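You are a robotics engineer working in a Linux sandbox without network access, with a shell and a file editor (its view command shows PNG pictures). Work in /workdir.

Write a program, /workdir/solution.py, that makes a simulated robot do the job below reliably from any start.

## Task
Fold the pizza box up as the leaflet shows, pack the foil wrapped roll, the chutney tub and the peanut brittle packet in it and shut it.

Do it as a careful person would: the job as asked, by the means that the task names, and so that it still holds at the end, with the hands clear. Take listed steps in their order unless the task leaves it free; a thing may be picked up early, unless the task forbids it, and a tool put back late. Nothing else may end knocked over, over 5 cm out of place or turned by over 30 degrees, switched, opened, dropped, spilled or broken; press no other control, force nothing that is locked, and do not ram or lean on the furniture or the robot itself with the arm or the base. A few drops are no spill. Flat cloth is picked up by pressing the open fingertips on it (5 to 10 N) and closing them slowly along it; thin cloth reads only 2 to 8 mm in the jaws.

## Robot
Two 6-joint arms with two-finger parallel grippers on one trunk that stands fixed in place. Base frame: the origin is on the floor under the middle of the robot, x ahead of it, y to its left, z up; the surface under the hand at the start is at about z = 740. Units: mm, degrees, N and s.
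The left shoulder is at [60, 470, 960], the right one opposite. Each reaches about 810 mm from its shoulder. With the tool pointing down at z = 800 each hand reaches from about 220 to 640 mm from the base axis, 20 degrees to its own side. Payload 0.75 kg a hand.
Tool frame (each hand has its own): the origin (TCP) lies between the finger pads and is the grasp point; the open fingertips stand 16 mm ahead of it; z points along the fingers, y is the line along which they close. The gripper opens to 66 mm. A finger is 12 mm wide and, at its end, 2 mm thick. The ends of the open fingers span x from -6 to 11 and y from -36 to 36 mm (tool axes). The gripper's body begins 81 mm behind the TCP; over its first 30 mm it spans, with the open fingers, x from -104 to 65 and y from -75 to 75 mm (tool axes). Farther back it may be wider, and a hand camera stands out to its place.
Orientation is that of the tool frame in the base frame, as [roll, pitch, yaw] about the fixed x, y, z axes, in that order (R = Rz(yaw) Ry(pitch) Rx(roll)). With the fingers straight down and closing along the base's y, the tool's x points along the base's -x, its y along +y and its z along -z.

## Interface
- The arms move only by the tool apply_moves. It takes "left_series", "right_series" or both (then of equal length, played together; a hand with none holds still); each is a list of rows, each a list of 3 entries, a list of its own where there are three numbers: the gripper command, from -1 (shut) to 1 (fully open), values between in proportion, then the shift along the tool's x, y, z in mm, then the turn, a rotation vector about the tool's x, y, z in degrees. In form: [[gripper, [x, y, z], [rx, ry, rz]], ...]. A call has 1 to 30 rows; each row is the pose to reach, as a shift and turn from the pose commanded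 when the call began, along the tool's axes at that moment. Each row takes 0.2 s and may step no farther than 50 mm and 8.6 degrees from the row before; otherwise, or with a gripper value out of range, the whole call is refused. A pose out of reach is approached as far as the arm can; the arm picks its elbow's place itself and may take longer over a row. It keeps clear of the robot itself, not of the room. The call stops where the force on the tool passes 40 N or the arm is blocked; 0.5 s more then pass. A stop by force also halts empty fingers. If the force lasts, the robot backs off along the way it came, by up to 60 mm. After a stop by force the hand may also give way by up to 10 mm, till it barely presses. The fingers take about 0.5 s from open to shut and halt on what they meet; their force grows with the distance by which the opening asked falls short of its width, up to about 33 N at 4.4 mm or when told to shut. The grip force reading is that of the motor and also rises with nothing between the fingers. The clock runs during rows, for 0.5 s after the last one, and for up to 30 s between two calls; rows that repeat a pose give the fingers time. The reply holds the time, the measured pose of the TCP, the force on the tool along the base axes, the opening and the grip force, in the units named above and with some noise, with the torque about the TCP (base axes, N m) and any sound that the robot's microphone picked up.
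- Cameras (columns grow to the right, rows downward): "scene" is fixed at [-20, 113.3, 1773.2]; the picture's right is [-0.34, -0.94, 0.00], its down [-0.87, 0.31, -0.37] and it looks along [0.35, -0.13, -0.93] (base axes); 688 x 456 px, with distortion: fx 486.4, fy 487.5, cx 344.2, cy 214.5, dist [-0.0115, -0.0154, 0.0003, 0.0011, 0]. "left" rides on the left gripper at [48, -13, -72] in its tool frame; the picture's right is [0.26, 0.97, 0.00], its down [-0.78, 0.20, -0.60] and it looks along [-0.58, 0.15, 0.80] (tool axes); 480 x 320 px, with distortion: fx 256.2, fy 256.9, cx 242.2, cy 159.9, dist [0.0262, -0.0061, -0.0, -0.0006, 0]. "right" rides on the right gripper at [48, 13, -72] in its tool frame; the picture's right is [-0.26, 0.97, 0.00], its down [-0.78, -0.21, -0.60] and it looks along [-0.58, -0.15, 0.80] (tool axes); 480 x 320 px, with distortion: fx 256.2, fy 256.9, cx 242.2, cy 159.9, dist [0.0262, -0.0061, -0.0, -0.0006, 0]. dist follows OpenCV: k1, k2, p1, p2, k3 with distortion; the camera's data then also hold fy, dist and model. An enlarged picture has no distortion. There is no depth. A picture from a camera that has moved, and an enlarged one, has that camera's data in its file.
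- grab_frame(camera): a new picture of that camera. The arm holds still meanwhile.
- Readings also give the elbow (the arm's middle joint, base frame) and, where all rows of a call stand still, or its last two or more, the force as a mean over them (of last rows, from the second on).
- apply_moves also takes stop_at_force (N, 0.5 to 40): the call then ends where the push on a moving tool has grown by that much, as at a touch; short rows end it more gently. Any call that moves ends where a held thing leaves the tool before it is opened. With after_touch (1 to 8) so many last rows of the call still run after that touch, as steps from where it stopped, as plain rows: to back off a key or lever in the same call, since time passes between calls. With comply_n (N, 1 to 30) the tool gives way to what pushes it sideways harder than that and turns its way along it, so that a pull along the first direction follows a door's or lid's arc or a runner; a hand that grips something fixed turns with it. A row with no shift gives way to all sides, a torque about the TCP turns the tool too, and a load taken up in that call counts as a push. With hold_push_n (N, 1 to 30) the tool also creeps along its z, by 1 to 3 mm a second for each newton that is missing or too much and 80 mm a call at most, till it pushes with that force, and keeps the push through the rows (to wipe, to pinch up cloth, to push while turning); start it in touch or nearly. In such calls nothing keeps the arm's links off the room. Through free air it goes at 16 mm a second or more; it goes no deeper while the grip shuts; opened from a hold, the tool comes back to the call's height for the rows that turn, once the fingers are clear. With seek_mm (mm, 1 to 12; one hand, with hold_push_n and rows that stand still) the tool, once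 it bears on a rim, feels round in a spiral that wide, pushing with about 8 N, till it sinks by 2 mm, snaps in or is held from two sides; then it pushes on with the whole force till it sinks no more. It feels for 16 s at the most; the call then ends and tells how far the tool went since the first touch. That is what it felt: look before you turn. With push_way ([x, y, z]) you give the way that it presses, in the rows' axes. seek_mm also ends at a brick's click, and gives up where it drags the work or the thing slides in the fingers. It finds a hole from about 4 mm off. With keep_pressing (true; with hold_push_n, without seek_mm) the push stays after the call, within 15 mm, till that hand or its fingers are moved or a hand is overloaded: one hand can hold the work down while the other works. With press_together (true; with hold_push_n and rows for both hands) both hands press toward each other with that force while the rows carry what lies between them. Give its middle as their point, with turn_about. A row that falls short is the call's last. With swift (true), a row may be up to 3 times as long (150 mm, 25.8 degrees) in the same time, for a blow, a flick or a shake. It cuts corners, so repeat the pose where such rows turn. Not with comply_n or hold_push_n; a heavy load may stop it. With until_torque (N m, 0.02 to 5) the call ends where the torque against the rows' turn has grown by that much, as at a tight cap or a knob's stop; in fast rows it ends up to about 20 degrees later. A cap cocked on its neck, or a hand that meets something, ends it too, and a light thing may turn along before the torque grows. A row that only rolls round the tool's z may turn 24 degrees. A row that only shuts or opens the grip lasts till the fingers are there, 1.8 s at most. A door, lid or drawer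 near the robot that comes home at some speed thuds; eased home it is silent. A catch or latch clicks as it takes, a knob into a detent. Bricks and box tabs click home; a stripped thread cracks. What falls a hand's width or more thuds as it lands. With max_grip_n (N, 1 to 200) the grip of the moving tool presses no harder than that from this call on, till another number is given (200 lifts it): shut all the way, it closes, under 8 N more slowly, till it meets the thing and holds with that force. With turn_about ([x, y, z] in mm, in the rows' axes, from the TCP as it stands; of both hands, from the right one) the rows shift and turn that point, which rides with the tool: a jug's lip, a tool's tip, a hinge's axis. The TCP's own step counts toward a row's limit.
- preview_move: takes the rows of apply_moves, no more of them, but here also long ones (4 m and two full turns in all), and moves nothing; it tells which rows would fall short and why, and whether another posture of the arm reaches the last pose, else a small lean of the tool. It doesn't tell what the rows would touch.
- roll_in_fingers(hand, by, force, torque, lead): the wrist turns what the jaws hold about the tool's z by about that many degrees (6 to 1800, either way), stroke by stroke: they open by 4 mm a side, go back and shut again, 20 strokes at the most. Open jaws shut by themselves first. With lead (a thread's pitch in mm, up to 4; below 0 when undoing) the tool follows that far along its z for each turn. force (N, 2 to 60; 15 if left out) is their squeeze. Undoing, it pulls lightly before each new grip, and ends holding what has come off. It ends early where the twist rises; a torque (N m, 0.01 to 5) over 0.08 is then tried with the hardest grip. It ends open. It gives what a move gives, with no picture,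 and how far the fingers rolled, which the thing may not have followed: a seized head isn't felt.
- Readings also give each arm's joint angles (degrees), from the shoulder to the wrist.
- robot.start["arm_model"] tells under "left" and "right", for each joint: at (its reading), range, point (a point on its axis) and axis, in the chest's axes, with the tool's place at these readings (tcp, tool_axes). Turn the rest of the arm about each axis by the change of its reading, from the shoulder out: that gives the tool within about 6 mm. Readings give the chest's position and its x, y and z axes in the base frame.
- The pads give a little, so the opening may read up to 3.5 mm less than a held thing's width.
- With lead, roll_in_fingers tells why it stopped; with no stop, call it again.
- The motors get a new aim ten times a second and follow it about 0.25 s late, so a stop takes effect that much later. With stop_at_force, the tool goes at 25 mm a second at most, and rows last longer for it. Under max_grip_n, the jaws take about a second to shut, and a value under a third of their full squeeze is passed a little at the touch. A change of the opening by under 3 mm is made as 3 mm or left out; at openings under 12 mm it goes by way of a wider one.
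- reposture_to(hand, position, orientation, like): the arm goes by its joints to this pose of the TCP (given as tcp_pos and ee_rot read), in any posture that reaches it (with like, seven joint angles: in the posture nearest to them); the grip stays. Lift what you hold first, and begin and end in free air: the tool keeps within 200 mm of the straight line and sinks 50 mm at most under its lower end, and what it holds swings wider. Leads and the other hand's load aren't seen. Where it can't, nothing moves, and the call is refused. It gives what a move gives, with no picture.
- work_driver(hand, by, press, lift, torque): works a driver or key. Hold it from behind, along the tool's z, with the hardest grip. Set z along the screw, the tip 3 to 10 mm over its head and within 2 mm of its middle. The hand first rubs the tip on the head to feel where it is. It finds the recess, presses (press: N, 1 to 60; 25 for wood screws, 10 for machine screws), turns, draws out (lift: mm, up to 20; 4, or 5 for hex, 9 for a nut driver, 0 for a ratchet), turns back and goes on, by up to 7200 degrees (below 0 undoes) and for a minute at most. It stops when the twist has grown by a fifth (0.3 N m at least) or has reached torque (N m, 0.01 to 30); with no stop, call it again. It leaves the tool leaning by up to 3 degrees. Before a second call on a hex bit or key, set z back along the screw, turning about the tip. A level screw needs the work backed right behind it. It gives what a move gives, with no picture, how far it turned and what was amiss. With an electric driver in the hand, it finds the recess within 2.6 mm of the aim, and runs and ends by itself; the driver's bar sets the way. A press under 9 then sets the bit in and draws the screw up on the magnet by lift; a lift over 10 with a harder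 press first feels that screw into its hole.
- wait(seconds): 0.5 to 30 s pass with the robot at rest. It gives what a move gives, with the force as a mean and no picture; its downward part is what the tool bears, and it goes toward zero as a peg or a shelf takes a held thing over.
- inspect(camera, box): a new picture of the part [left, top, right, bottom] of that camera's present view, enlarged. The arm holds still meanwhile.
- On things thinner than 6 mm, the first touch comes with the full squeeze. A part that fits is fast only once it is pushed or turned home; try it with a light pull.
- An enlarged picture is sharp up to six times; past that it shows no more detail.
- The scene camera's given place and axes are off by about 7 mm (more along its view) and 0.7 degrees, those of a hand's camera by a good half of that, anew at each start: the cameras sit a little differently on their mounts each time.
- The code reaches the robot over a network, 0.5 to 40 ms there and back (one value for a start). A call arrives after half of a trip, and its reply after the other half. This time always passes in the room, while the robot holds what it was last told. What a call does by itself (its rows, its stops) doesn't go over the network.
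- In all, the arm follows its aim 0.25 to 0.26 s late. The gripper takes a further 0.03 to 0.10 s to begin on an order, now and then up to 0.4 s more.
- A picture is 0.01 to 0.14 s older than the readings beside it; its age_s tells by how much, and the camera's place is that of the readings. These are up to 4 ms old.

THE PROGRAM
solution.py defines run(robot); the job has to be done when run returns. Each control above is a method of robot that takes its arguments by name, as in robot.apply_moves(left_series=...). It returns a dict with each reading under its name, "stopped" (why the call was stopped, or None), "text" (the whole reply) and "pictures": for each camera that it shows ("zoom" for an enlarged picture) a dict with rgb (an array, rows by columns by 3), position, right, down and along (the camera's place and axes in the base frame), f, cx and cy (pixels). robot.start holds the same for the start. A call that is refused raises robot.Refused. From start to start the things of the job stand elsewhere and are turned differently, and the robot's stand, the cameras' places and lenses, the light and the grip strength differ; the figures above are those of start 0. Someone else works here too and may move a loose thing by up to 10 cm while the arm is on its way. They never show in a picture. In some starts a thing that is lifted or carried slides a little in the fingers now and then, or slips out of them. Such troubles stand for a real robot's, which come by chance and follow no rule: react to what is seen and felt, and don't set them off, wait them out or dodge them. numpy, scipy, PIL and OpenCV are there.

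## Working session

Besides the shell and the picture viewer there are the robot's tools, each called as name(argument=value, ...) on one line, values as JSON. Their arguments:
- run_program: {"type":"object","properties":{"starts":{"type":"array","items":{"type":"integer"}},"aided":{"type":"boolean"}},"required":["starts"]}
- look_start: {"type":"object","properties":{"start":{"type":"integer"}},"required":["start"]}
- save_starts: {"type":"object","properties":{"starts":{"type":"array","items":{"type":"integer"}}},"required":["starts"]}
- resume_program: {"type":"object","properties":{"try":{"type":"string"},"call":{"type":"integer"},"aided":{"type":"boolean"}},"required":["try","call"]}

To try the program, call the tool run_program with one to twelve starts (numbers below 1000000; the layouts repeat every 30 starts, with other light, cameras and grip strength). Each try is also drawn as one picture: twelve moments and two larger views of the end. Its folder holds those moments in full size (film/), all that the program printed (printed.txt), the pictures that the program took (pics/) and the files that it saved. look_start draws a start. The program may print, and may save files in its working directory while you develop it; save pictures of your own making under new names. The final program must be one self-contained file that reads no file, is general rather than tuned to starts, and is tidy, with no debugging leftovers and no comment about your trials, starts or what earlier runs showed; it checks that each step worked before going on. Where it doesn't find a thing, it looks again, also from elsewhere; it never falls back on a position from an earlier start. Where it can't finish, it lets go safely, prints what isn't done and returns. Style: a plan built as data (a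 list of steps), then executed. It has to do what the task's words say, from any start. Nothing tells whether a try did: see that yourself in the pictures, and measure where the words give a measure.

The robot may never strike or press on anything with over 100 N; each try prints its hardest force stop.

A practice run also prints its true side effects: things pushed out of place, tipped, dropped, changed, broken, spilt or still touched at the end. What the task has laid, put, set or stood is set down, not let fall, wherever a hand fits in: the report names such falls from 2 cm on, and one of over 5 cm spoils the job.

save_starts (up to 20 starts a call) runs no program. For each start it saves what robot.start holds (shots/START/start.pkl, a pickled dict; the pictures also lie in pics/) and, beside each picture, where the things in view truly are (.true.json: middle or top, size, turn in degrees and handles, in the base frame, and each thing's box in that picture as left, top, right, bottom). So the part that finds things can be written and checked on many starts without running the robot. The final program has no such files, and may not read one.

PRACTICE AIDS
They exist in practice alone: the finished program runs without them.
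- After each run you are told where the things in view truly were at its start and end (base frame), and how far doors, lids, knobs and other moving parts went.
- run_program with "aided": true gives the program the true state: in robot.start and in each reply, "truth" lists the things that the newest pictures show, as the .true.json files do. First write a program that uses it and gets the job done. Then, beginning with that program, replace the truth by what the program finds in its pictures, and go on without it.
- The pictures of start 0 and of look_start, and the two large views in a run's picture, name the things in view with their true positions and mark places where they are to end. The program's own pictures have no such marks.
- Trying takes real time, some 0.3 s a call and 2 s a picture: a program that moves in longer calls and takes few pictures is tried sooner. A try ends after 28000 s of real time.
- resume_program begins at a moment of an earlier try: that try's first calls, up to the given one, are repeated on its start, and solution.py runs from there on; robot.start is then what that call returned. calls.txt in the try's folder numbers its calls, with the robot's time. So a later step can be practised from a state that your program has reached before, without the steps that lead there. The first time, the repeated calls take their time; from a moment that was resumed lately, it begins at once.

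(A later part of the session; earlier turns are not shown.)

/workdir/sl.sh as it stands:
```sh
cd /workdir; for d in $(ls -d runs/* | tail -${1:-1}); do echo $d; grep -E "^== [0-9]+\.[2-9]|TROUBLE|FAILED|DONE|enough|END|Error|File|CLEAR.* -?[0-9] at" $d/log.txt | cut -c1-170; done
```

run_program(starts=[19,20,22,23,24,25,26,27,29,6,1,17], aided=true)

```text
start 19: the program ran to its end; ended at 985 s after 436 calls; force stops 0; side effects: none; picture: runs/097_start19/film.png
truly, at the start (base frame, mm): pizza box middle [368.0, -287.0, 741.0], turned 170.0 degrees; foil wrapped roll middle [445.0, 5.0, 752.0], turned -2.0 degrees; pizza box inside top [368.0, -289.0, 743.0], turned 170.0 degrees; chutney tub middle [433.0, 195.0, 752.0], turned 159.0 degrees; peanut brittle packet middle [304.0, 11.0, 749.0], turned -35.0 degrees; pizza box inner wall middle [398.0, -120.0, 741.0], turned to -0.0 degrees (shut 90.0, open 0.0); pizza box wall top middle [393.0, -148.0, 741.0], turned to -0.0 degrees (shut 90.0, open 0.0); pizza box right front ear middle [282.0, -157.0, 741.0], turned to -0.0 degrees (shut 90.0, open 0.0); pizza box front wall middle [388.0, -176.0, 741.0], turned to -0.0 degrees (shut 90.0, open 0.0); pizza box right side middle [262.0, -268.0, 741.0], turned to -0.0 degrees (shut 90.0, open 0.0); pizza box back wall middle [348.0, -397.0, 741.0], turned to -0.0 degrees (shut 90.0, open 0.0); pizza box right back ear middle [243.0, -378.0, 741.0], turned to 0.0 degrees (shut 90.0, open 0.0); pizza box left side middle [473.0, -306.0, 741.0], turned to -0.0 degrees (shut 90.0, open 0.0); pizza box left back ear middle [454.0, -416.0, 741.0], turned to 0.0 degrees (shut 90.0, open 0.0); pizza box left front ear middle [493.0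, -195.0, 741.0], turned to -0.0 degrees (shut 90.0, open 0.0); pizza box lid middle [329.0, -503.0, 741.0], turned to 0.0 degrees (shut 90.0, open 0.0)
truly, at the end (base frame, mm): pizza box middle [370.0, -78.0, 742.0], turned 176.0 degrees; foil wrapped roll middle [342.0, 210.0, 752.0], turned 0.0 degrees; pizza box inside top [370.0, -79.0, 743.0], turned 176.0 degrees; chutney tub middle [448.0, 219.0, 752.0], turned 159.0 degrees; peanut brittle packet middle [268.0, 270.0, 749.0], turned 43.0 degrees; pizza box lid flap middle [346.0, -398.0, 742.0], turned to 0.0 degrees (shut 90.0, open 0.0); pizza box right lid wing middle [257.0, -292.0, 742.0], turned to 0.0 degrees (shut 90.0, open 0.0); pizza box lid middle [354.0, -296.0, 741.0], turned to 0.1 degrees (shut 90.0, open 0.0); pizza box left lid wing middle [450.0, -307.0, 742.0], turned to 0.1 degrees (shut 90.0, open 0.0)
truly, parts that move: pizza box inner wall turns from 90 (shut) to 0 (open) degrees: -0 at the start, -0 to 138.2 on the way, 91.4 at the end; pizza box wall top turns from 90 (shut) to 0 (open) degrees: -0 at the start, -0.7 to 89.4 on the way, 87.8 at the end; pizza box right front ear turns from 90 (shut) to 0 (open) degrees: -0 at the start, -9.9 to 142.4 on the way, 89.6 at the end; pizza box front wall turns from 90 (shut) to 0 (open) degrees: -0 at the start, -0.3 to 90.6 on the way, 89.4 at the end; pizza box right side turns from 90 (shut) to 0 (open) degrees: -0 at the start, -0 to 139.4 on the way, 89.2 at the end; pizza box back wall turns from 90 (shut) to 0 (open) degrees: -0 at the start, -1.1 to 0.4 on the way, -0.2 at the end; pizza box right back ear turns from 90 (shut) to 0 (open) degrees: 0 at the start, -9.9 to 146.8 on the way, 83.1 at the end; pizza box left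 side turns from 90 (shut) to 0 (open) degrees: -0 at the start, -0 to 139.7 on the way, 89.2 at the end
FAILED press its tabs home

start 20: the program ran to its end; ended at 1813 s after 849 calls; force stops 0; side effects: none; picture: runs/097_start20/film.png
truly, at the start (base frame, mm): pizza box middle [410.0, -189.0, 741.0], turned 170.0 degrees; foil wrapped roll middle [364.0, 114.0, 752.0], turned -62.0 degrees; pizza box inside top [410.0, -191.0, 743.0], turned 170.0 degrees; chutney tub middle [270.0, 116.0, 752.0], turned -24.0 degrees; peanut brittle packet middle [470.0, 147.0, 749.0], turned 8.0 degrees; pizza box right side middle [305.0, -171.0, 741.0], turned to -0.0 degrees (shut 90.0, open 0.0); pizza box back wall middle [391.0, -300.0, 741.0], turned to -0.0 degrees (shut 90.0, open 0.0); pizza box right back ear middle [286.0, -281.0, 741.0], turned to 0.0 degrees (shut 90.0, open 0.0); pizza box front wall middle [430.0, -78.0, 741.0], turned to -0.0 degrees (shut 90.0, open 0.0); pizza box right front ear middle [324.0, -60.0, 741.0], turned to -0.0 degrees (shut 90.0, open 0.0); pizza box left side middle [516.0, -207.0, 741.0], turned to -0.0 degrees (shut 90.0, open 0.0); pizza box inner wall middle [440.0, -22.0, 741.0], turned to -0.0 degrees (shut 90.0, open 0.0); pizza box wall top middle [435.0, -50.0, 741.0], turned to -0.0 degrees (shut 90.0, open 0.0); pizza box left back ear middle [497.0, -318.0, 741.0], turned to 0.0 degrees (shut 90.0, open 0.0); pizza box lid middle [373.0, -405.0, 741.0], turned to 0.0 degrees (shut 90.0, open 0.0); pizza box right lid wing middle [277.0, -392.0, 741.0], turned to 0.0 degrees (shut 90.0, open 0.0)
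truly, at the end (base frame, mm): pizza box middle [373.0, 43.0, 741.0], turned -180.0 degrees; pizza box wall top middle [373.0, 127.0, 792.0], turned to 94.2 degrees (shut 90.0, open 0.0); pizza box right front ear middle [321.0, 127.0, 767.0], turned to 89.6 degrees (shut 90.0, open 0.0); pizza box front wall middle [373.0, 130.0, 767.0], turned to 89.5 degrees (shut 90.0, open 0.0)
truly, parts that move: pizza box right side turns from 90 (shut) to 0 (open) degrees: -0 at the start, -0 to 138.3 on the way, 89.7 at the end; pizza box back wall turns from 90 (shut) to 0 (open) degrees: -0 at the start, -1.1 to 90.5 on the way, 87.7 at the end; pizza box right back ear turns from 90 (shut) to 0 (open) degrees: 0 at the start, -7.6 to 146.6 on the way, 89.9 at the end; pizza box front wall turns from 90 (shut) to 0 (open) degrees: -0 at the start, -0.2 to 90.7 on the way, 89.5 at the end; pizza box right front ear turns from 90 (shut) to 0 (open) degrees: -0 at the start, -7.7 to 143.8 on the way, 89.6 at the end; pizza box left side turns from 90 (shut) to 0 (open) degrees: -0 at the start, -0 to 140 on the way, 89.7 at the end; pizza box inner wall turns from 90 (shut) to 0 (open) degrees: -0 at the start, -0 to 138.9 on the way, 86.2 at the end; pizza box wall top turns from 90 (shut) to 0 (open) degrees: -0 at the start, -0.6 to 94.4 on the way, 94.2 at the end

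start 22: the program ran to its end; ended at 1912 s after 886 calls; force stops 0; side effects: none; picture: runs/097_start22/film.png
truly, at the start (base frame, mm): pizza box middle [350.0, -183.0, 741.0], turned -170.0 degrees; foil wrapped roll middle [442.0, 111.0, 752.0], turned 55.0 degrees; pizza box inside top [350.0, -185.0, 743.0], turned -170.0 degrees; chutney tub middle [325.0, 107.0, 752.0], turned 16.0 degrees; peanut brittle packet middle [276.0, 205.0, 749.0], turned -27.0 degrees; pizza box inner wall middle [321.0, -16.0, 741.0], turned to -0.0 degrees (shut 90.0, open 0.0); pizza box wall top middle [326.0, -44.0, 741.0], turned to -0.0 degrees (shut 90.0, open 0.0); pizza box front wall middle [331.0, -72.0, 741.0], turned to -0.0 degrees (shut 90.0, open 0.0); pizza box left front ear middle [436.0, -54.0, 741.0], turned to -0.0 degrees (shut 90.0, open 0.0); pizza box right side middle [244.0, -201.0, 741.0], turned to -0.0 degrees (shut 90.0, open 0.0); pizza box right front ear middle [225.0, -90.0, 741.0], turned to -0.0 degrees (shut 90.0, open 0.0); pizza box left side middle [455.0, -165.0, 741.0], turned to -0.0 degrees (shut 90.0, open 0.0); pizza box back wall middle [369.0, -294.0, 741.0], turned to -0.0 degrees (shut 90.0, open 0.0); pizza box right back ear middle [263.0, -311.0, 741.0], turned to 0.0 degrees (shut 90.0, open 0.0); pizza box left back ear middle [474.0, -275.0, 741.0], turned to 0.0 degrees (shut 90.0, open 0.0); leaflet middle [641.0, -224.0, 873.0], turned -79.0 degrees
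truly, at the end (base frame, mm): pizza box middle [373.0, 44.0, 741.0], turned -180.0 degrees; pizza box wall top middle [373.0, 127.0, 792.0], turned to 92.4 degrees (shut 90.0, open 0.0); pizza box right front ear middle [320.0, 127.0, 767.0], turned to 89.6 degrees (shut 90.0, open 0.0); pizza box front wall middle [373.0, 131.0, 767.0], turned to 89.5 degrees (shut 90.0, open 0.0)
truly, parts that move: pizza box inner wall turns from 90 (shut) to 0 (open) degrees: -0 at the start, -0 to 142.5 on the way, 88.1 at the end; pizza box wall top turns from 90 (shut) to 0 (open) degrees: -0 at the start, -0.7 to 92.4 on the way, 92.4 at the end; pizza box front wall turns from 90 (shut) to 0 (open) degrees: -0 at the start, -0.2 to 90.6 on the way, 89.5 at the end; pizza box left front ear turns from 90 (shut) to 0 (open) degrees: -0 at the start, -11.4 to 147 on the way, 89.6 at the end; pizza box right side turns from 90 (shut) to 0 (open) degrees: -0 at the start, -0 to 142.8 on the way, 89.5 at the end; pizza box right front ear turns from 90 (shut) to 0 (open) degrees: -0 at the start, -18.3 to 146.2 on the way, 89.6 at the end; pizza box left side turns from 90 (shut) to 0 (open) degrees: -0 at the start, -0 to 140.1 on the way, 89.5 at the end; pizza box back wall turns from 90 (shut) to 0 (open) degrees: -0 at the start, -1.7 to 90.5 on the way, 87.5 at the end

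start 23: the program ran to its end; ended at 1608 s after 735 calls; force stops 0; side effects: none; picture: runs/097_start23/film.png
truly, at the start (base frame, mm): pizza box middle [290.0, -130.0, 741.0], turned -175.0 degrees; foil wrapped roll middle [568.0, 60.0, 752.0], turned -70.0 degrees; pizza box inside top [290.0, -131.0, 743.0], turned -175.0 degrees; chutney tub middle [457.0, 94.0, 752.0], turned -70.0 degrees; peanut brittle packet middle [312.0, 272.0, 749.0], turned -179.0 degrees; pizza box left side middle [397.0, -120.0, 741.0], turned to -0.0 degrees (shut 90.0, open 0.0); pizza box left back ear middle [407.0, -231.0, 741.0], turned to 0.0 degrees (shut 90.0, open 0.0); pizza box back wall middle [300.0, -242.0, 741.0], turned to -0.0 degrees (shut 90.0, open 0.0); pizza box left front ear middle [387.0, -8.0, 741.0], turned to -0.0 degrees (shut 90.0, open 0.0); pizza box front wall middle [280.0, -18.0, 741.0], turned to -0.0 degrees (shut 90.0, open 0.0); pizza box left lid wing middle [407.0, -343.0, 741.0], turned to 0.0 degrees (shut 90.0, open 0.0); pizza box wall top middle [277.0, 11.0, 741.0], turned to -0.0 degrees (shut 90.0, open 0.0); pizza box right side middle [183.0, -139.0, 741.0], turned to -0.0 degrees (shut 90.0, open 0.0); pizza box lid middle [310.0, -348.0, 741.0], turned to 0.0 degrees (shut 90.0, open 0.0); pizza box right back ear middle [194.0, -251.0, 741.0], turned to 0.0 degrees (shut 90.0, open 0.0); pizza box inner wall middle [275.0, 39.0, 741.0], turned to -0.0 degrees (shut 90.0, open 0.0)
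truly, at the end (base frame, mm): pizza box middle [379.0, 46.0, 741.0], turned -179.0 degrees; pizza box wall top middle [378.0, 130.0, 792.0], turned to 92.6 degrees (shut 90.0, open 0.0)
truly, parts that move: pizza box left side turns from 90 (shut) to 0 (open) degrees: -0 at the start, -0 to 141.5 on the way, 89.6 at the end; pizza box left back ear turns from 90 (shut) to 0 (open) degrees: 0 at the start, -14.2 to 144.9 on the way, 89.5 at the end; pizza box back wall turns from 90 (shut) to 0 (open) degrees: -0 at the start, -1.2 to 90.5 on the way, 89.1 at the end; pizza box left front ear turns from 90 (shut) to 0 (open) degrees: -0 at the start, -14.2 to 142.5 on the way, 89.6 at the end; pizza box front wall turns from 90 (shut) to 0 (open) degrees: -0 at the start, -0.2 to 90.6 on the way, 89.5 at the end; pizza box left lid wing turns from 90 (shut) to 0 (open) degrees: 0 at the start, 0 to 153.2 on the way, 89.6 at the end; pizza box wall top turns from 90 (shut) to 0 (open) degrees: -0 at the start, -0.4 to 93.9 on the way, 92.6 at the end; pizza box right side turns from 90 (shut) to 0 (open) degrees: -0 at the start, -0 to 140.5 on the way, 89.6 at the end

start 24: the program ran to its end; ended at 68 s after 46 calls; force stops 0; side effects: none; picture: runs/097_start24/film.png
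truly, at the start (base frame, mm): pizza box middle [281.0, -78.0, 741.0], turned 151.0 degrees; foil wrapped roll middle [471.0, 251.0, 752.0], turned -129.0 degrees; pizza box inside top [280.0, -80.0, 743.0], turned 151.0 degrees; chutney tub middle [356.0, 196.0, 752.0], turned 119.0 degrees; peanut brittle packet middle [355.0, 297.0, 749.0], turned -48.0 degrees; pizza box left side middle [375.0, -130.0, 741.0], turned to -0.0 degrees (shut 90.0, open 0.0); pizza box left front ear middle [428.0, -31.0, 741.0], turned to -0.0 degrees (shut 90.0, open 0.0); pizza box front wall middle [334.0, 20.0, 741.0], turned to -0.0 degrees (shut 90.0, open 0.0); pizza box wall top middle [348.0, 45.0, 741.0], turned to -0.0 degrees (shut 90.0, open 0.0); pizza box inner wall middle [362.0, 70.0, 741.0], turned to -0.0 degrees (shut 90.0, open 0.0); pizza box right side middle [187.0, -27.0, 741.0], turned to -0.0 degrees (shut 90.0, open 0.0); pizza box left back ear middle [321.0, -228.0, 741.0], turned to 0.0 degrees (shut 90.0, open 0.0); pizza box back wall middle [227.0, -177.0, 741.0], turned to -0.0 degrees (shut 90.0, open 0.0); pizza box right front ear middle [241.0, 72.0, 741.0], turned to -0.0 degrees (shut 90.0, open 0.0); pizza box lid middle [175.0, -271.0, 741.0], turned to -0.0 degrees (shut 90.0, open 0.0); pizza box left lid wing middle [259.0, -320.0, 741.0], turned to 0.0 degrees (shut 90.0, open 0.0)
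truly, at the end (base frame, mm): pizza box middle [281.0, -78.0, 741.0], turned 151.0 degrees; foil wrapped roll middle [471.0, 251.0, 752.0], turned -129.0 degrees; pizza box inside top [280.0, -80.0, 743.0], turned 151.0 degrees; chutney tub middle [311.0, 225.0, 752.0], turned 117.0 degrees; peanut brittle packet middle [355.0, 297.0, 749.0], turned -48.0 degrees; pizza box left lid wing middle [259.0, -320.0, 741.0], turned to 0.0 degrees (shut 90.0, open 0.0); pizza box lid middle [175.0, -271.0, 741.0], turned to -0.0 degrees (shut 90.0, open 0.0); pizza box left back ear middle [321.0, -228.0, 741.0], turned to 0.0 degrees (shut 90.0, open 0.0)
truly, parts that move: pizza box left side turns from 90 (shut) to 0 (open) degrees: -0 at the start, -0 to -0 on the way, -0 at the end; pizza box left front ear turns from 90 (shut) to 0 (open) degrees: -0 at the start, -0 to -0 on the way, -0 at the end; pizza box front wall turns from 90 (shut) to 0 (open) degrees: -0 at the start, -0 to -0 on the way, -0 at the end; pizza box wall top turns from 90 (shut) to 0 (open) degrees: -0 at the start, -0 to -0 on the way, -0 at the end; pizza box inner wall turns from 90 (shut) to 0 (open) degrees: -0 at the start, -0 to -0 on the way, -0 at the end; pizza box right side turns from 90 (shut) to 0 (open) degrees: -0 at the start, -0 to -0 on the way, -0 at the end; pizza box left back ear turns from 90 (shut) to 0 (open) degrees: 0 at the start, 0 to 0 on the way, 0 at the end; pizza box back wall turns from 90 (shut) to 0 (open) degrees: -0 at the start, -0 to -0 on the way, -0 at the end
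FAILED slide the blank into place

start 25: the program ran to its end; ended at 1794 s after 828 calls; force stops 0; side effects: none; picture: runs/097_start25/film.png
truly, at the start (base frame, mm): pizza box middle [417.0, -176.0, 741.0], turned 159.0 degrees; foil wrapped roll middle [504.0, 83.0, 752.0], turned 129.0 degrees; pizza box inside top [417.0, -177.0, 743.0], turned 159.0 degrees; chutney tub middle [408.0, 104.0, 752.0], turned -179.0 degrees; peanut brittle packet middle [313.0, 142.0, 749.0], turned 40.0 degrees; pizza box right side middle [317.0, -138.0, 741.0], turned to -0.0 degrees (shut 90.0, open 0.0); pizza box right front ear middle [357.0, -33.0, 741.0], turned to -0.0 degrees (shut 90.0, open 0.0); pizza box right back ear middle [278.0, -243.0, 741.0], turned to 0.0 degrees (shut 90.0, open 0.0); pizza box front wall middle [457.0, -71.0, 741.0], turned to -0.0 degrees (shut 90.0, open 0.0); pizza box back wall middle [378.0, -281.0, 741.0], turned to -0.0 degrees (shut 90.0, open 0.0); pizza box wall top middle [467.0, -44.0, 741.0], turned to -0.0 degrees (shut 90.0, open 0.0); pizza box inner wall middle [477.0, -17.0, 741.0], turned to -0.0 degrees (shut 90.0, open 0.0); pizza box left side middle [517.0, -213.0, 741.0], turned to -0.0 degrees (shut 90.0, open 0.0); pizza box left front ear middle [557.0, -108.0, 741.0], turned to -0.0 degrees (shut 90.0, open 0.0); pizza box right lid wing middle [248.0, -350.0, 741.0], turned to 0.0 degrees (shut 90.0, open 0.0); pizza box left back ear middle [478.0, -318.0, 741.0], turned to 0.0 degrees (shut 90.0, open 0.0)
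truly, at the end (base frame, mm): pizza box wall top middle [374.0, 127.0, 792.0], turned to 93.8 degrees (shut 90.0, open 0.0); pizza box front wall middle [374.0, 131.0, 767.0], turned to 89.5 degrees (shut 90.0, open 0.0)
truly, parts that move: pizza box right side turns from 90 (shut) to 0 (open) degrees: -0 at the start, -0 to 141.4 on the way, 89.6 at the end; pizza box right front ear turns from 90 (shut) to 0 (open) degrees: -0 at the start, -14.2 to 143.1 on the way, 89.6 at the end; pizza box right back ear turns from 90 (shut) to 0 (open) degrees: 0 at the start, -14.2 to 144.8 on the way, 89.7 at the end; pizza box front wall turns from 90 (shut) to 0 (open) degrees: -0 at the start, -0.2 to 90.6 on the way, 89.5 at the end; pizza box back wall turns from 90 (shut) to 0 (open) degrees: -0 at the start, -1.4 to 90.5 on the way, 87.5 at the end; pizza box wall top turns from 90 (shut) to 0 (open) degrees: -0 at the start, -0.6 to 94.3 on the way, 93.8 at the end; pizza box inner wall turns from 90 (shut) to 0 (open) degrees: -0 at the start, -0 to 138.3 on the way, 86.7 at the end; pizza box left side turns from 90 (shut) to 0 (open) degrees: -0 at the start, -0 to 142.3 on the way, 89.6 at the end

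start 26: the program ran to its end; ended at 1189 s after 542 calls; force stops 0; side effects: none; picture: runs/097_start26/film.png
truly, at the start (base frame, mm): pizza box middle [329.0, -214.0, 741.0], turned -160.0 degrees; foil wrapped roll middle [396.0, 201.0, 752.0], turned -18.0 degrees; pizza box inside top [329.0, -215.0, 743.0], turned -160.0 degrees; chutney tub middle [408.0, 110.0, 752.0], turned 10.0 degrees; peanut brittle packet middle [278.0, 49.0, 749.0], turned -115.0 degrees; pizza box front wall middle [290.0, -109.0, 741.0], turned to -0.0 degrees (shut 90.0, open 0.0); pizza box wall top middle [280.0, -81.0, 741.0], turned to -0.0 degrees (shut 90.0, open 0.0); pizza box left front ear middle [390.0, -71.0, 741.0], turned to -0.0 degrees (shut 90.0, open 0.0); pizza box inner wall middle [270.0, -55.0, 741.0], turned to -0.0 degrees (shut 90.0, open 0.0); pizza box left side middle [429.0, -177.0, 741.0], turned to -0.0 degrees (shut 90.0, open 0.0); pizza box right front ear middle [189.0, -146.0, 741.0], turned to -0.0 degrees (shut 90.0, open 0.0); pizza box right side middle [228.0, -251.0, 741.0], turned to -0.0 degrees (shut 90.0, open 0.0); pizza box back wall middle [368.0, -319.0, 741.0], turned to -0.0 degrees (shut 90.0, open 0.0); pizza box left back ear middle [468.0, -281.0, 741.0], turned to 0.0 degrees (shut 90.0, open 0.0); pizza box right back ear middle [267.0, -356.0, 741.0], turned to 0.0 degrees (shut 90.0, open 0.0); leaflet middle [658.0, -225.0, 873.0], turned -95.0 degrees
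truly, at the end (base frame, mm): pizza box middle [373.0, -75.0, 741.0], turned -179.0 degrees; foil wrapped roll middle [395.0, 210.0, 752.0], turned 0.0 degrees; pizza box inside top [373.0, -77.0, 743.0], turned -179.0 degrees; chutney tub middle [512.0, 215.0, 752.0], turned 9.0 degrees; peanut brittle packet middle [278.0, 212.0, 749.0], turned 180.0 degrees; pizza box lid flap middle [377.0, -397.0, 742.0], turned to 0.2 degrees (shut 90.0, open 0.0); pizza box right lid wing middle [279.0, -299.0, 742.0], turned to 0.1 degrees (shut 90.0, open 0.0); pizza box lid middle [376.0, -294.0, 741.0], turned to -0.0 degrees (shut 90.0, open 0.0); pizza box left lid wing middle [473.0, -296.0, 742.0], turned to 0.0 degrees (shut 90.0, open 0.0)
truly, parts that move: pizza box front wall turns from 90 (shut) to 0 (open) degrees: -0 at the start, -0.2 to 90.7 on the way, 89.4 at the end; pizza box wall top turns from 90 (shut) to 0 (open) degrees: -0 at the start, -0.5 to 91.1 on the way, 89.5 at the end; pizza box left front ear turns from 90 (shut) to 0 (open) degrees: -0 at the start, -13.2 to 145.7 on the way, 89.6 at the end; pizza box inner wall turns from 90 (shut) to 0 (open) degrees: -0 at the start, -0 to 142.6 on the way, 89.7 at the end; pizza box left side turns from 90 (shut) to 0 (open) degrees: -0 at the start, -0 to 141 on the way, 89.4 at the end; pizza box right front ear turns from 90 (shut) to 0 (open) degrees: -0 at the start, -16 to 144 on the way, 89.6 at the end; pizza box right side turns from 90 (shut) to 0 (open) degrees: -0 at the start, -0 to 142 on the way, 91.3 at the end; pizza box back wall turns from 90 (shut) to 0 (open) degrees: -0 at the start, -1.1 to 1.1 on the way, 0 at the end
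FAILED press its tabs home

start 27: the program ran to its end; ended at 1739 s after 784 calls; force stops 0; side effects: none; picture: runs/097_start27/film.png
truly, at the start (base frame, mm): pizza box middle [355.0, -112.0, 741.0], turned 155.0 degrees; foil wrapped roll middle [389.0, 128.0, 752.0], turned 9.0 degrees; pizza box inside top [354.0, -113.0, 743.0], turned 155.0 degrees; chutney tub middle [283.0, 153.0, 752.0], turned -80.0 degrees; peanut brittle packet middle [356.0, 308.0, 749.0], turned -29.0 degrees; pizza box right side middle [257.0, -67.0, 741.0], turned to -0.0 degrees (shut 90.0, open 0.0); pizza box inner wall middle [425.0, 43.0, 741.0], turned to -0.0 degrees (shut 90.0, open 0.0); pizza box right front ear middle [304.0, 35.0, 741.0], turned to -0.0 degrees (shut 90.0, open 0.0); pizza box right back ear middle [211.0, -169.0, 741.0], turned to 0.0 degrees (shut 90.0, open 0.0); pizza box front wall middle [402.0, -10.0, 741.0], turned to -0.0 degrees (shut 90.0, open 0.0); pizza box wall top middle [414.0, 17.0, 741.0], turned to -0.0 degrees (shut 90.0, open 0.0); pizza box back wall middle [308.0, -214.0, 741.0], turned to -0.0 degrees (shut 90.0, open 0.0); pizza box left side middle [452.0, -156.0, 741.0], turned to -0.0 degrees (shut 90.0, open 0.0); pizza box left front ear middle [499.0, -54.0, 741.0], turned to -0.0 degrees (shut 90.0, open 0.0); pizza box left back ear middle [406.0, -258.0, 741.0], turned to 0.0 degrees (shut 90.0, open 0.0); pizza box right lid wing middle [174.0, -274.0, 741.0], turned to 0.0 degrees (shut 90.0, open 0.0)
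truly, at the end (base frame, mm): pizza box middle [371.0, 43.0, 741.0], turned -179.0 degrees; pizza box wall top middle [370.0, 127.0, 792.0], turned to 91.4 degrees (shut 90.0, open 0.0); pizza box right front ear middle [318.0, 126.0, 767.0], turned to 89.6 degrees (shut 90.0, open 0.0); pizza box front wall middle [370.0, 130.0, 767.0], turned to 89.5 degrees (shut 90.0, open 0.0); pizza box inner wall middle [370.0, 124.0, 767.0], turned to 89.1 degrees (shut 90.0, open 0.0)
truly, parts that move: pizza box right side turns from 90 (shut) to 0 (open) degrees: -0 at the start, -0 to 144.6 on the way, 89.4 at the end; pizza box inner wall turns from 90 (shut) to 0 (open) degrees: -0 at the start, -0 to 143.6 on the way, 89.1 at the end; pizza box right front ear turns from 90 (shut) to 0 (open) degrees: -0 at the start, -23.3 to 141.6 on the way, 89.6 at the end; pizza box right back ear turns from 90 (shut) to 0 (open) degrees: 0 at the start, -23.2 to 143.4 on the way, 89.6 at the end; pizza box front wall turns from 90 (shut) to 0 (open) degrees: -0 at the start, -0.2 to 90.6 on the way, 89.5 at the end; pizza box wall top turns from 90 (shut) to 0 (open) degrees: -0 at the start, -0.6 to 94.3 on the way, 91.4 at the end; pizza box back wall turns from 90 (shut) to 0 (open) degrees: -0 at the start, -1.5 to 90.5 on the way, 87.5 at the end; pizza box left side turns from 90 (shut) to 0 (open) degrees: -0 at the start, -0 to 140.7 on the way, 89.4 at the end

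start 29: the program ran to its end; ended at 1051 s after 463 calls; force stops 0; side effects: none; picture: runs/097_start29/film.png
truly, at the start (base frame, mm): pizza box middle [294.0, -30.0, 741.0], turned -149.0 degrees; foil wrapped roll middle [474.0, 162.0, 752.0], turned -54.0 degrees; pizza box inside top [295.0, -31.0, 743.0], turned -149.0 degrees; peanut brittle packet middle [353.0, 382.0, 749.0], turned -144.0 degrees; pizza box left side middle [386.0, 25.0, 741.0], turned to -0.0 degrees (shut 90.0, open 0.0); pizza box back wall middle [351.0, -127.0, 741.0], turned to -0.0 degrees (shut 90.0, open 0.0); pizza box left back ear middle [443.0, -72.0, 741.0], turned to 0.0 degrees (shut 90.0, open 0.0); pizza box front wall middle [237.0, 67.0, 741.0], turned to -0.0 degrees (shut 90.0, open 0.0); pizza box left front ear middle [329.0, 121.0, 741.0], turned to -0.0 degrees (shut 90.0, open 0.0); pizza box right side middle [201.0, -84.0, 741.0], turned to -0.0 degrees (shut 90.0, open 0.0); pizza box wall top middle [222.0, 92.0, 741.0], turned to -0.0 degrees (shut 90.0, open 0.0); pizza box right back ear middle [259.0, -181.0, 741.0], turned to 0.0 degrees (shut 90.0, open 0.0); pizza box inner wall middle [207.0, 116.0, 741.0], turned to -0.0 degrees (shut 90.0, open 0.0); pizza box lid middle [405.0, -219.0, 741.0], turned to 0.0 degrees (shut 90.0, open 0.0); pizza box left lid wing middle [490.0, -172.0, 741.0], turned to 0.0 degrees (shut 90.0, open 0.0); pizza box right lid wing middle [324.0, -271.0, 741.0], turned to 0.0 degrees (shut 90.0, open 0.0)
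truly, at the end (base frame, mm): pizza box middle [362.0, -77.0, 742.0], turned -180.0 degrees; foil wrapped roll middle [491.0, 245.0, 752.0], turned -136.0 degrees; pizza box inside top [362.0, -79.0, 743.0], turned -180.0 degrees; chutney tub middle [312.0, 227.0, 752.0], turned 164.0 degrees; peanut brittle packet middle [353.0, 382.0, 749.0], turned -144.0 degrees; pizza box lid flap middle [363.0, -399.0, 742.0], turned to 0.0 degrees (shut 90.0, open 0.0); pizza box right lid wing middle [266.0, -300.0, 742.0], turned to 0.1 degrees (shut 90.0, open 0.0); pizza box lid middle [363.0, -296.0, 741.0], turned to 0.1 degrees (shut 90.0, open 0.0); pizza box left lid wing middle [460.0, -299.0, 742.0], turned to 0.1 degrees (shut 90.0, open 0.0)
truly, parts that move: pizza box left side turns from 90 (shut) to 0 (open) degrees: -0 at the start, -0 to 141 on the way, 89.7 at the end; pizza box back wall turns from 90 (shut) to 0 (open) degrees: -0 at the start, -1.6 to 0.2 on the way, -0.1 at the end; pizza box left back ear turns from 90 (shut) to 0 (open) degrees: 0 at the start, -13.2 to 148.2 on the way, 79 at the end; pizza box front wall turns from 90 (shut) to 0 (open) degrees: -0 at the start, -0.2 to 90.6 on the way, 89.5 at the end; pizza box left front ear turns from 90 (shut) to 0 (open) degrees: -0 at the start, -13.2 to 144.2 on the way, 89.6 at the end; pizza box right side turns from 90 (shut) to 0 (open) degrees: -0 at the start, -0 to 141.1 on the way, 91.2 at the end; pizza box wall top turns from 90 (shut) to 0 (open) degrees: -0 at the start, -0.7 to 94.5 on the way, 92.8 at the end; pizza box right back ear turns from 90 (shut) to 0 (open) degrees: 0 at the start, -13.4 to 146.4 on the way, 79.3 at the end
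FAILED press its tabs home

start 6: the program ran to its end; ended at 953 s after 430 calls; force stops 0; side effects: none; picture: runs/097_start6/film.png
truly, at the start (base frame, mm): pizza box middle [445.0, -153.0, 741.0], turned 171.0 degrees; foil wrapped roll middle [532.0, 95.0, 752.0], turned 56.0 degrees; pizza box inside top [445.0, -154.0, 743.0], turned 171.0 degrees; chutney tub middle [352.0, 74.0, 752.0], turned -47.0 degrees; peanut brittle packet middle [390.0, 207.0, 749.0], turned -50.0 degrees; pizza box right side middle [339.0, -137.0, 741.0], turned to -0.0 degrees (shut 90.0, open 0.0); pizza box right front ear middle [356.0, -25.0, 741.0], turned to -0.0 degrees (shut 90.0, open 0.0); pizza box right back ear middle [322.0, -247.0, 741.0], turned to 0.0 degrees (shut 90.0, open 0.0); pizza box front wall middle [462.0, -42.0, 741.0], turned to -0.0 degrees (shut 90.0, open 0.0); pizza box back wall middle [428.0, -264.0, 741.0], turned to -0.0 degrees (shut 90.0, open 0.0); pizza box wall top middle [466.0, -13.0, 741.0], turned to -0.0 degrees (shut 90.0, open 0.0); pizza box inner wall middle [471.0, 15.0, 741.0], turned to -0.0 degrees (shut 90.0, open 0.0); pizza box left side middle [551.0, -169.0, 741.0], turned to -0.0 degrees (shut 90.0, open 0.0); pizza box right lid wing middle [316.0, -358.0, 741.0], turned to 0.0 degrees (shut 90.0, open 0.0); pizza box left front ear middle [568.0, -58.0, 741.0], turned to -0.0 degrees (shut 90.0, open 0.0); pizza box left back ear middle [534.0, -279.0, 741.0], turned to 0.0 degrees (shut 90.0, open 0.0)
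truly, at the end (base frame, mm): pizza box middle [366.0, -77.0, 742.0], turned 176.0 degrees; foil wrapped roll middle [527.0, 205.0, 752.0], turned 0.0 degrees; pizza box inside top [366.0, -79.0, 743.0], turned 176.0 degrees; chutney tub middle [295.0, 219.0, 752.0], turned -47.0 degrees; peanut brittle packet middle [391.0, 228.0, 749.0], turned -92.0 degrees; pizza box lid flap middle [343.0, -398.0, 742.0], turned to 0.0 degrees (shut 90.0, open 0.0); pizza box right lid wing middle [254.0, -293.0, 742.0], turned to 0.1 degrees (shut 90.0, open 0.0); pizza box lid middle [351.0, -296.0, 741.0], turned to 0.1 degrees (shut 90.0, open 0.0); pizza box left lid wing middle [447.0, -306.0, 742.0], turned to 0.0 degrees (shut 90.0, open 0.0)
truly, parts that move: pizza box right side turns from 90 (shut) to 0 (open) degrees: -0 at the start, -0 to 139.8 on the way, 89.2 at the end; pizza box right front ear turns from 90 (shut) to 0 (open) degrees: -0 at the start, -10.8 to 145.5 on the way, 89.6 at the end; pizza box right back ear turns from 90 (shut) to 0 (open) degrees: 0 at the start, -10.8 to 147.3 on the way, 82.1 at the end; pizza box front wall turns from 90 (shut) to 0 (open) degrees: -0 at the start, -0.2 to 90.6 on the way, 89.4 at the end; pizza box back wall turns from 90 (shut) to 0 (open) degrees: -0 at the start, -1.2 to 0.3 on the way, -0.1 at the end; pizza box wall top turns from 90 (shut) to 0 (open) degrees: -0 at the start, -0.5 to 89.8 on the way, 88.2 at the end; pizza box inner wall turns from 90 (shut) to 0 (open) degrees: -0 at the start, -0 to 142.5 on the way, 91 at the end; pizza box left side turns from 90 (shut) to 0 (open) degrees: -0 at the start, -0 to 140.5 on the way, 89.2 at the end
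FAILED press its tabs home

start 1: the program ran to its end; ended at 1814 s after 838 calls; force stops 0; side effects: none; picture: runs/097_start1/film.png
truly, at the start (base frame, mm): pizza box middle [364.0, -181.0, 741.0], turned 177.0 degrees; foil wrapped roll middle [472.0, 162.0, 752.0], turned -88.0 degrees; pizza box inside top [364.0, -183.0, 743.0], turned 177.0 degrees; chutney tub middle [500.0, 32.0, 752.0], turned -2.0 degrees; peanut brittle packet middle [233.0, 72.0, 749.0], turned -178.0 degrees; pizza box right side middle [257.0, -176.0, 741.0], turned to -0.0 degrees (shut 90.0, open 0.0); pizza box front wall middle [369.0, -69.0, 741.0], turned to -0.0 degrees (shut 90.0, open 0.0); pizza box right front ear middle [262.0, -64.0, 741.0], turned to -0.0 degrees (shut 90.0, open 0.0); pizza box wall top middle [371.0, -40.0, 741.0], turned to -0.0 degrees (shut 90.0, open 0.0); pizza box inner wall middle [372.0, -12.0, 741.0], turned to -0.0 degrees (shut 90.0, open 0.0); pizza box left side middle [471.0, -187.0, 741.0], turned to -0.0 degrees (shut 90.0, open 0.0); pizza box back wall middle [358.0, -294.0, 741.0], turned to -0.0 degrees (shut 90.0, open 0.0); pizza box left front ear middle [476.0, -74.0, 741.0], turned to -0.0 degrees (shut 90.0, open 0.0); pizza box right back ear middle [252.0, -288.0, 741.0], turned to 0.0 degrees (shut 90.0, open 0.0); pizza box left back ear middle [465.0, -298.0, 741.0], turned to 0.0 degrees (shut 90.0, open 0.0); pizza box lid middle [353.0, -401.0, 741.0], turned to 0.0 degrees (shut 90.0, open 0.0)
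truly, at the end (base frame, mm): pizza box middle [370.0, 40.0, 741.0], turned -180.0 degrees; pizza box wall top middle [370.0, 124.0, 792.0], turned to 92.5 degrees (shut 90.0, open 0.0); pizza box front wall middle [370.0, 127.0, 767.0], turned to 89.5 degrees (shut 90.0, open 0.0)
truly, parts that move: pizza box right side turns from 90 (shut) to 0 (open) degrees: -0 at the start, -0 to 141.8 on the way, 89.5 at the end; pizza box front wall turns from 90 (shut) to 0 (open) degrees: -0 at the start, -0.2 to 90.6 on the way, 89.5 at the end; pizza box right front ear turns from 90 (shut) to 0 (open) degrees: -0 at the start, -14.8 to 145.6 on the way, 89.6 at the end; pizza box wall top turns from 90 (shut) to 0 (open) degrees: -0 at the start, -0.5 to 92.5 on the way, 92.5 at the end; pizza box inner wall turns from 90 (shut) to 0 (open) degrees: -0 at the start, -0 to 141.6 on the way, 88 at the end; pizza box left side turns from 90 (shut) to 0 (open) degrees: -0 at the start, -0 to 140.7 on the way, 89.5 at the end; pizza box back wall turns from 90 (shut) to 0 (open) degrees: -0 at the start, -1.1 to 90.5 on the way, 87.5 at the end; pizza box left front ear turns from 90 (shut) to 0 (open) degrees: -0 at the start, -12.7 to 145.2 on the way, 89.6 at the end

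start 17: the program ran to its end; ended at 1749 s after 799 calls; force stops 0; side effects: none; picture: runs/097_start17/film.png
truly, at the start (base frame, mm): pizza box middle [390.0, -135.0, 741.0], turned 153.0 degrees; foil wrapped roll middle [609.0, 164.0, 752.0], turned 8.0 degrees; pizza box inside top [389.0, -136.0, 743.0], turned 153.0 degrees; chutney tub middle [403.0, 207.0, 752.0], turned -120.0 degrees; peanut brittle packet middle [313.0, 93.0, 749.0], turned -36.0 degrees; pizza box back wall middle [340.0, -235.0, 741.0], turned to -0.0 degrees (shut 90.0, open 0.0); pizza box left side middle [486.0, -183.0, 741.0], turned to -0.0 degrees (shut 90.0, open 0.0); pizza box left back ear middle [435.0, -283.0, 741.0], turned to 0.0 degrees (shut 90.0, open 0.0); pizza box right side middle [294.0, -86.0, 741.0], turned to -0.0 degrees (shut 90.0, open 0.0); pizza box right back ear middle [244.0, -186.0, 741.0], turned to 0.0 degrees (shut 90.0, open 0.0); pizza box lid middle [291.0, -330.0, 741.0], turned to -0.0 degrees (shut 90.0, open 0.0); pizza box front wall middle [441.0, -34.0, 741.0], turned to -0.0 degrees (shut 90.0, open 0.0); pizza box right front ear middle [345.0, 14.0, 741.0], turned to -0.0 degrees (shut 90.0, open 0.0); pizza box left lid wing middle [376.0, -377.0, 741.0], turned to 0.0 degrees (shut 90.0, open 0.0); pizza box left front ear middle [536.0, -82.0, 741.0], turned to -0.0 degrees (shut 90.0, open 0.0); pizza box wall top middle [454.0, -9.0, 741.0], turned to -0.0 degrees (shut 90.0, open 0.0)
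truly, at the end (base frame, mm): pizza box middle [372.0, 55.0, 741.0], turned 180.0 degrees; pizza box wall top middle [372.0, 138.0, 792.0], turned to 90.7 degrees (shut 90.0, open 0.0); pizza box right front ear middle [320.0, 139.0, 767.0], turned to 89.6 degrees (shut 90.0, open 0.0); pizza box front wall middle [372.0, 142.0, 767.0], turned to 89.5 degrees (shut 90.0, open 0.0); pizza box inner wall middle [372.0, 135.0, 767.0], turned to 89.8 degrees (shut 90.0, open 0.0); pizza box lid flap middle [372.0, 131.0, 770.0], turned to 85.4 degrees (shut 90.0, open 0.0)
truly, parts that move: pizza box back wall turns from 90 (shut) to 0 (open) degrees: -0 at the start, -1.1 to 90.5 on the way, 88.1 at the end; pizza box left side turns from 90 (shut) to 0 (open) degrees: -0 at the start, -0 to 141.8 on the way, 89.4 at the end; pizza box left back ear turns from 90 (shut) to 0 (open) degrees: 0 at the start, -15 to 145.1 on the way, 89.5 at the end; pizza box right side turns from 90 (shut) to 0 (open) degrees: -0 at the start, -0 to 140.9 on the way, 89.4 at the end; pizza box right back ear turns from 90 (shut) to 0 (open) degrees: 0 at the start, -13 to 146.2 on the way, 89.5 at the end; pizza box lid turns from 90 (shut) to 0 (open) degrees: -0 at the start, -0.2 to 92.9 on the way, 92.9 at the end; pizza box front wall turns from 90 (shut) to 0 (open) degrees: -0 at the start, -0.2 to 90.6 on the way, 89.5 at the end; pizza box right front ear turns from 90 (shut) to 0 (open) degrees: -0 at the start, -13.1 to 143.7 on the way, 89.6 at the end
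```

```bash
cd /workdir && sh sl.sh 12
```

```text
runs/097_start1
DONE call 838
END sim 1813.8 real 849 cpu 29
runs/097_start17
DONE call 799
END sim 1749.4 real 834 cpu 28
runs/097_start19
TROUBLE 428 the left hand cannot reach [380.  -2. 821.]
== 15.2 press its tabs home (call 430, 966s)
TROUBLE 431 the left hand cannot reach [380.  -2. 821.]
== 15.3 press its tabs home (call 433, 976s)
TROUBLE 434 the left hand cannot reach [380.  -2. 821.]
FAILED press its tabs home the left hand cannot reach [380.  -2. 821.]
END sim 985.1 real 472 cpu 18
runs/097_start20
TROUBLE 73 the fingers missed the peanut brittle packet
== 4.2 put the peanut brittle packet out of the way (call 77, 130s)
DONE call 849
END sim 1813.4 real 881 cpu 28
runs/097_start22
== 17.2 fold the near wing in (call 562, 1200s)
DONE call 886
END sim 1911.9 real 931 cpu 30
runs/097_start23
DONE call 735
END sim 1608.0 real 785 cpu 26
runs/097_start24
TROUBLE 38 the fingers missed the chutney tub
== 3.2 put the chutney tub out of the way (call 41, 67s)
TROUBLE 43 the right hand cannot reach [299. -97. 900.]
== 5.2 slide the blank into place (call 44, 67s)
TROUBLE 44 the right hand cannot reach [299. -97. 900.]
== 5.3 slide the blank into place (call 45, 67s)
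TROUBLE 45 the right hand cannot reach [299. -97. 900.]
FAILED slide the blank into place the right hand cannot reach [299. -97. 900.]
END sim 66.7 real 34 cpu 4
runs/097_start25
== 24.2 pack the peanut brittle packet (call 751, 1632s)
DONE call 828
END sim 1793.9 real 868 cpu 28
runs/097_start26
== 14.2 fold the inner wall down into its slots (call 492, 1075s)
TROUBLE 534 the left hand cannot reach [376.   2. 821.]
== 15.2 press its tabs home (call 536, 1169s)
TROUBLE 537 the left hand cannot reach [376.   3. 821.]
== 15.3 press its tabs home (call 539, 1180s)
TROUBLE 540 the left hand cannot reach [376.   2. 821.]
FAILED press its tabs home the left hand cannot reach [376.   2. 821.]
END sim 1189.3 real 599 cpu 20
runs/097_start27
TROUBLE 36 stopped in row 6 (left hand): the held thing left the tool
== 2.2 put the foil wrapped roll out of the way (call 40, 75s)
DONE call 784
END sim 1738.7 real 846 cpu 27
runs/097_start29
TROUBLE 109 the box does not slide into place
== 5.2 slide the blank into place (call 110, 225s)
TROUBLE 455 the left hand cannot reach [370.   2. 821.]
== 15.2 press its tabs home (call 457, 1031s)
TROUBLE 458 the left hand cannot reach [370.   2. 821.]
== 15.3 press its tabs home (call 460, 1041s)
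TROUBLE 461 the left hand cannot reach [370.   2. 821.]
FAILED press its tabs home the left hand cannot reach [370.   2. 821.]
END sim 1050.8 real 509 cpu 17
runs/097_start6
TROUBLE 422 the left hand cannot reach [373.  -1. 821.]
== 15.2 press its tabs home (call 424, 932s)
TROUBLE 425 the left hand cannot reach [373.  -0. 821.]
== 15.3 press its tabs home (call 427, 943s)
TROUBLE 428 the left hand cannot reach [373.  -0. 821.]
FAILED press its tabs home the left hand cannot reach [373.  -0. 821.]
END sim 953.0 real 457 cpu 17
```

```bash
cd /workdir; grep -A7 "^== 4.1" runs/097_start20/log.txt; grep -A8 "^== 3.1" runs/097_start24/log.txt;  grep -A12 "^== 2.1" runs/097_start27/log.txt; grep -A16 "^== 24.1" runs/097_start25/log.txt; grep -A32 "^== 5.1" runs/097_start29/log.txt | cut -c1-150
```

```text
== 4.1 put the peanut brittle packet out of the way (call 59, 96s)
64 spot p 468,147 None true 470,147,749
67 spot p 468,147 d-2,0,0 true 470,147,749
73 took l -2,342,2 -2,342,2 e -2,2,-4 w 0.0 17.0 | 
TROUBLE 73 the fingers missed the peanut brittle packet
77 look 100 409,-187,-10 e-1,2,0
== 4.2 put the peanut brittle packet out of the way (call 77, 130s)
82 spot p 416,141 None true 418,141,749
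== 3.1 put the chutney tub out of the way (call 27, 46s)
31 spot c 363,190 d1,1,0 true 356,196,752
38 took l -64,276,7 -64,276,7 e 1,0,1 w 0.0 0.0 | 281,-78,741 -29 t0 
TROUBLE 38 the fingers missed the chutney tub
41 look 100 286,-81,-29 e5,-3,-0
== 3.2 put the chutney tub out of the way (call 41, 67s)
== 4.1 put the peanut brittle packet out of the way (call 42, 67s)
== 5.1 slide the blank into place (call 43, 67s)
TROUBLE 43 the right hand cannot reach [299. -97. 900.]
== 2.1 put the foil wrapped roll out of the way (call 26, 46s)
31 spot f 396,128 d2,3,0 true 389,128,752
35 took l -55,217,4 -75,246,4 e 1,-1,-2 w 35.1 3.7 | 355,-112,741 -25 t0 
STOP 36 stopped in row 6 (left hand): the held thing left the tool; the commanded pose is now the measured one
TROUBLE 36 stopped in row 6 (left hand): the held thing left the tool
40 look 99 362,-107,-24 e7,5,1
== 2.2 put the foil wrapped roll out of the way (call 40, 75s)
46 spot f 395,129 d2,3,-0 true 389,128,752
53 took l -58,216,4 -78,245,4 e -1,-1,-2 w 35.1 4.7 | 
56 down l -91,284,5 -105,316,5 e 1,-1,0 w 35.1 5.6 | 
== 3.1 put the chutney tub out of the way (call 62, 112s)
66 spot c 289,156 d-1,-2,0 true 283,153,752
73 took l -187,228,4 -167,186,4 e -2,0,-2 w 46.3 5.9 | 
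== 24.1 pack the peanut brittle packet (call 733, 1600s)
738 spot p 288,285 d-3,-1,-0 true 289,284,749
742 took l -88,222,4 -88,261,4 e -1,1,-2 w 39.6 7.2 | 
745 down l -16,26,8 -56,26,8 e -1,2,0 w 39.6 6.2 | 
750 look 97 372,44,-0 e-1,2,-0
== 24.2 pack the peanut brittle packet (call 751, 1632s)
759 spot p 338,77 d1,-7,-0 true 338,72,752
759 spot p 338,77 d-1,-9,-3 true 338,72,752
759 spot p 338,77 d0,0,0 true 338,72,752
perch 337 72 8
763 spot p 338,77 d-1,-1,0 true 338,72,752
769 took l -56,34,5 -17,35,5 e -2,2,-1 w 39.6 6.5 | 
773 down l -53,21,10 -13,21,10 e 2,-3,2 w 39.6 6.7 | 
779 look 96 372,44,-0 e-1,2,-0
== 25.1 shut the lid (call 780, 1682s)
783 rim l -28,76,56 28,76,57 e 0,0,0 w 55.6 0.0 | 
784 look 95 372,43,-0 e-1,1,-0 back=37/37
== 5.1 slide the blank into place (call 52, 84s)
55 pin r 33,-1,2 -33,-1,2 e -3,-1,-4 w 66.0 0.0 | 
58 dragged r 63,-89,2 5,-58,2 e -5,7,-4 w 66.0 0.1 | 356,-56,741 13 t0 
59 dragged r 64,-91,2 6,-59,2 e -7,11,-4 w 66.0 0.0 | 359,-56,741 13 t0 
60 dragged r 65,-94,2 8,-62,2 e -6,13,-4 w 66.0 0.0 | 361,-58,741 13 t0 
65 look 100 376,-60,13 e9,2,1
69 pin r 28,-5,2 -37,-5,3 e -4,-5,-4 w 65.4 0.2 | 367,-62,741 12 t0 
71 dragged r 24,-21,2 -41,-9,2 e -4,2,-4 w 66.0 0.0 | 368,-65,741 8 t0 
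72 dragged r 24,-22,3 -41,-9,2 e -3,7,-4 w 66.0 0.0 | 
73 dragged r 23,-24,3 -42,-11,2 e -2,10,-4 w 66.0 0.0 | 368,-67,741 8 t0 
74 dragged r 22,-26,2 -42,-12,2 e -2,11,-4 w 66.0 0.1 | 368,-68,741 8 t0 
79 look 99 379,-69,8 e9,2,0
83 pin r 29,-2,3 -37,-2,3 e -4,-2,-3 w 66.0 0.1 | 370,-71,741 8 t0 
84 dragged r 23,-10,2 -42,-2,2 e -4,1,-4 w 66.0 0.0 | 367,-73,741 7 t0 
89 look 99 375,-71,7 e8,3,0
93 pin r 31,-2,2 -35,-2,2 e -2,-2,-4 w 66.0 0.1 | 367,-74,741 7 t0 
94 dragged r 28,-10,2 -37,-3,2 e -3,-1,-4 w 66.0 0.1 | 366,-75,741 5 t0 
99 look 99 375,-73,6 e9,2,1
103 pin r 29,-2,2 -37,-2,3 e -4,-2,-4 w 66.0 0.0 | 
104 dragged r 29,-7,2 -37,-2,2 e -3,0,-4 w 66.0 0.1 | 368,-75,741 5 t0 
109 look 99 377,-72,5 e9,3,0
TROUBLE 109 the box does not slide into place
110 look 100 377,-73,5 e9,2,0
== 5.2 slide the blank into place (call 110, 225s)
114 pin r 30,-2,2 -36,-3,2 e -3,-3,-4 w 66.0 0.1 | 
115 dragged r 27,-8,2 -39,-3,2 e -4,-1,-4 w 66.0 0.1 | 366,-76,741 4 t0 
120 look 100 375,-73,5 e9,2,1
== 6.1 check the arms at the working place (call 120, 250s)
123 cal l 0.99 12,256,87 d [-0.2 -0.3  0.2]
126 cal l 0.96 30,158,88 d [-0.1  0.1  0.2]
129 cal l 0.90 -37,163,85 d [ 0.1 -0.2 -0. ]
134 cal r 0.97 -10,-276,86 d [-0.5  0.8 -0. ]
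137 cal r 0.99 24,-184,91 d [ 0.2 -0.4  0.1]
```

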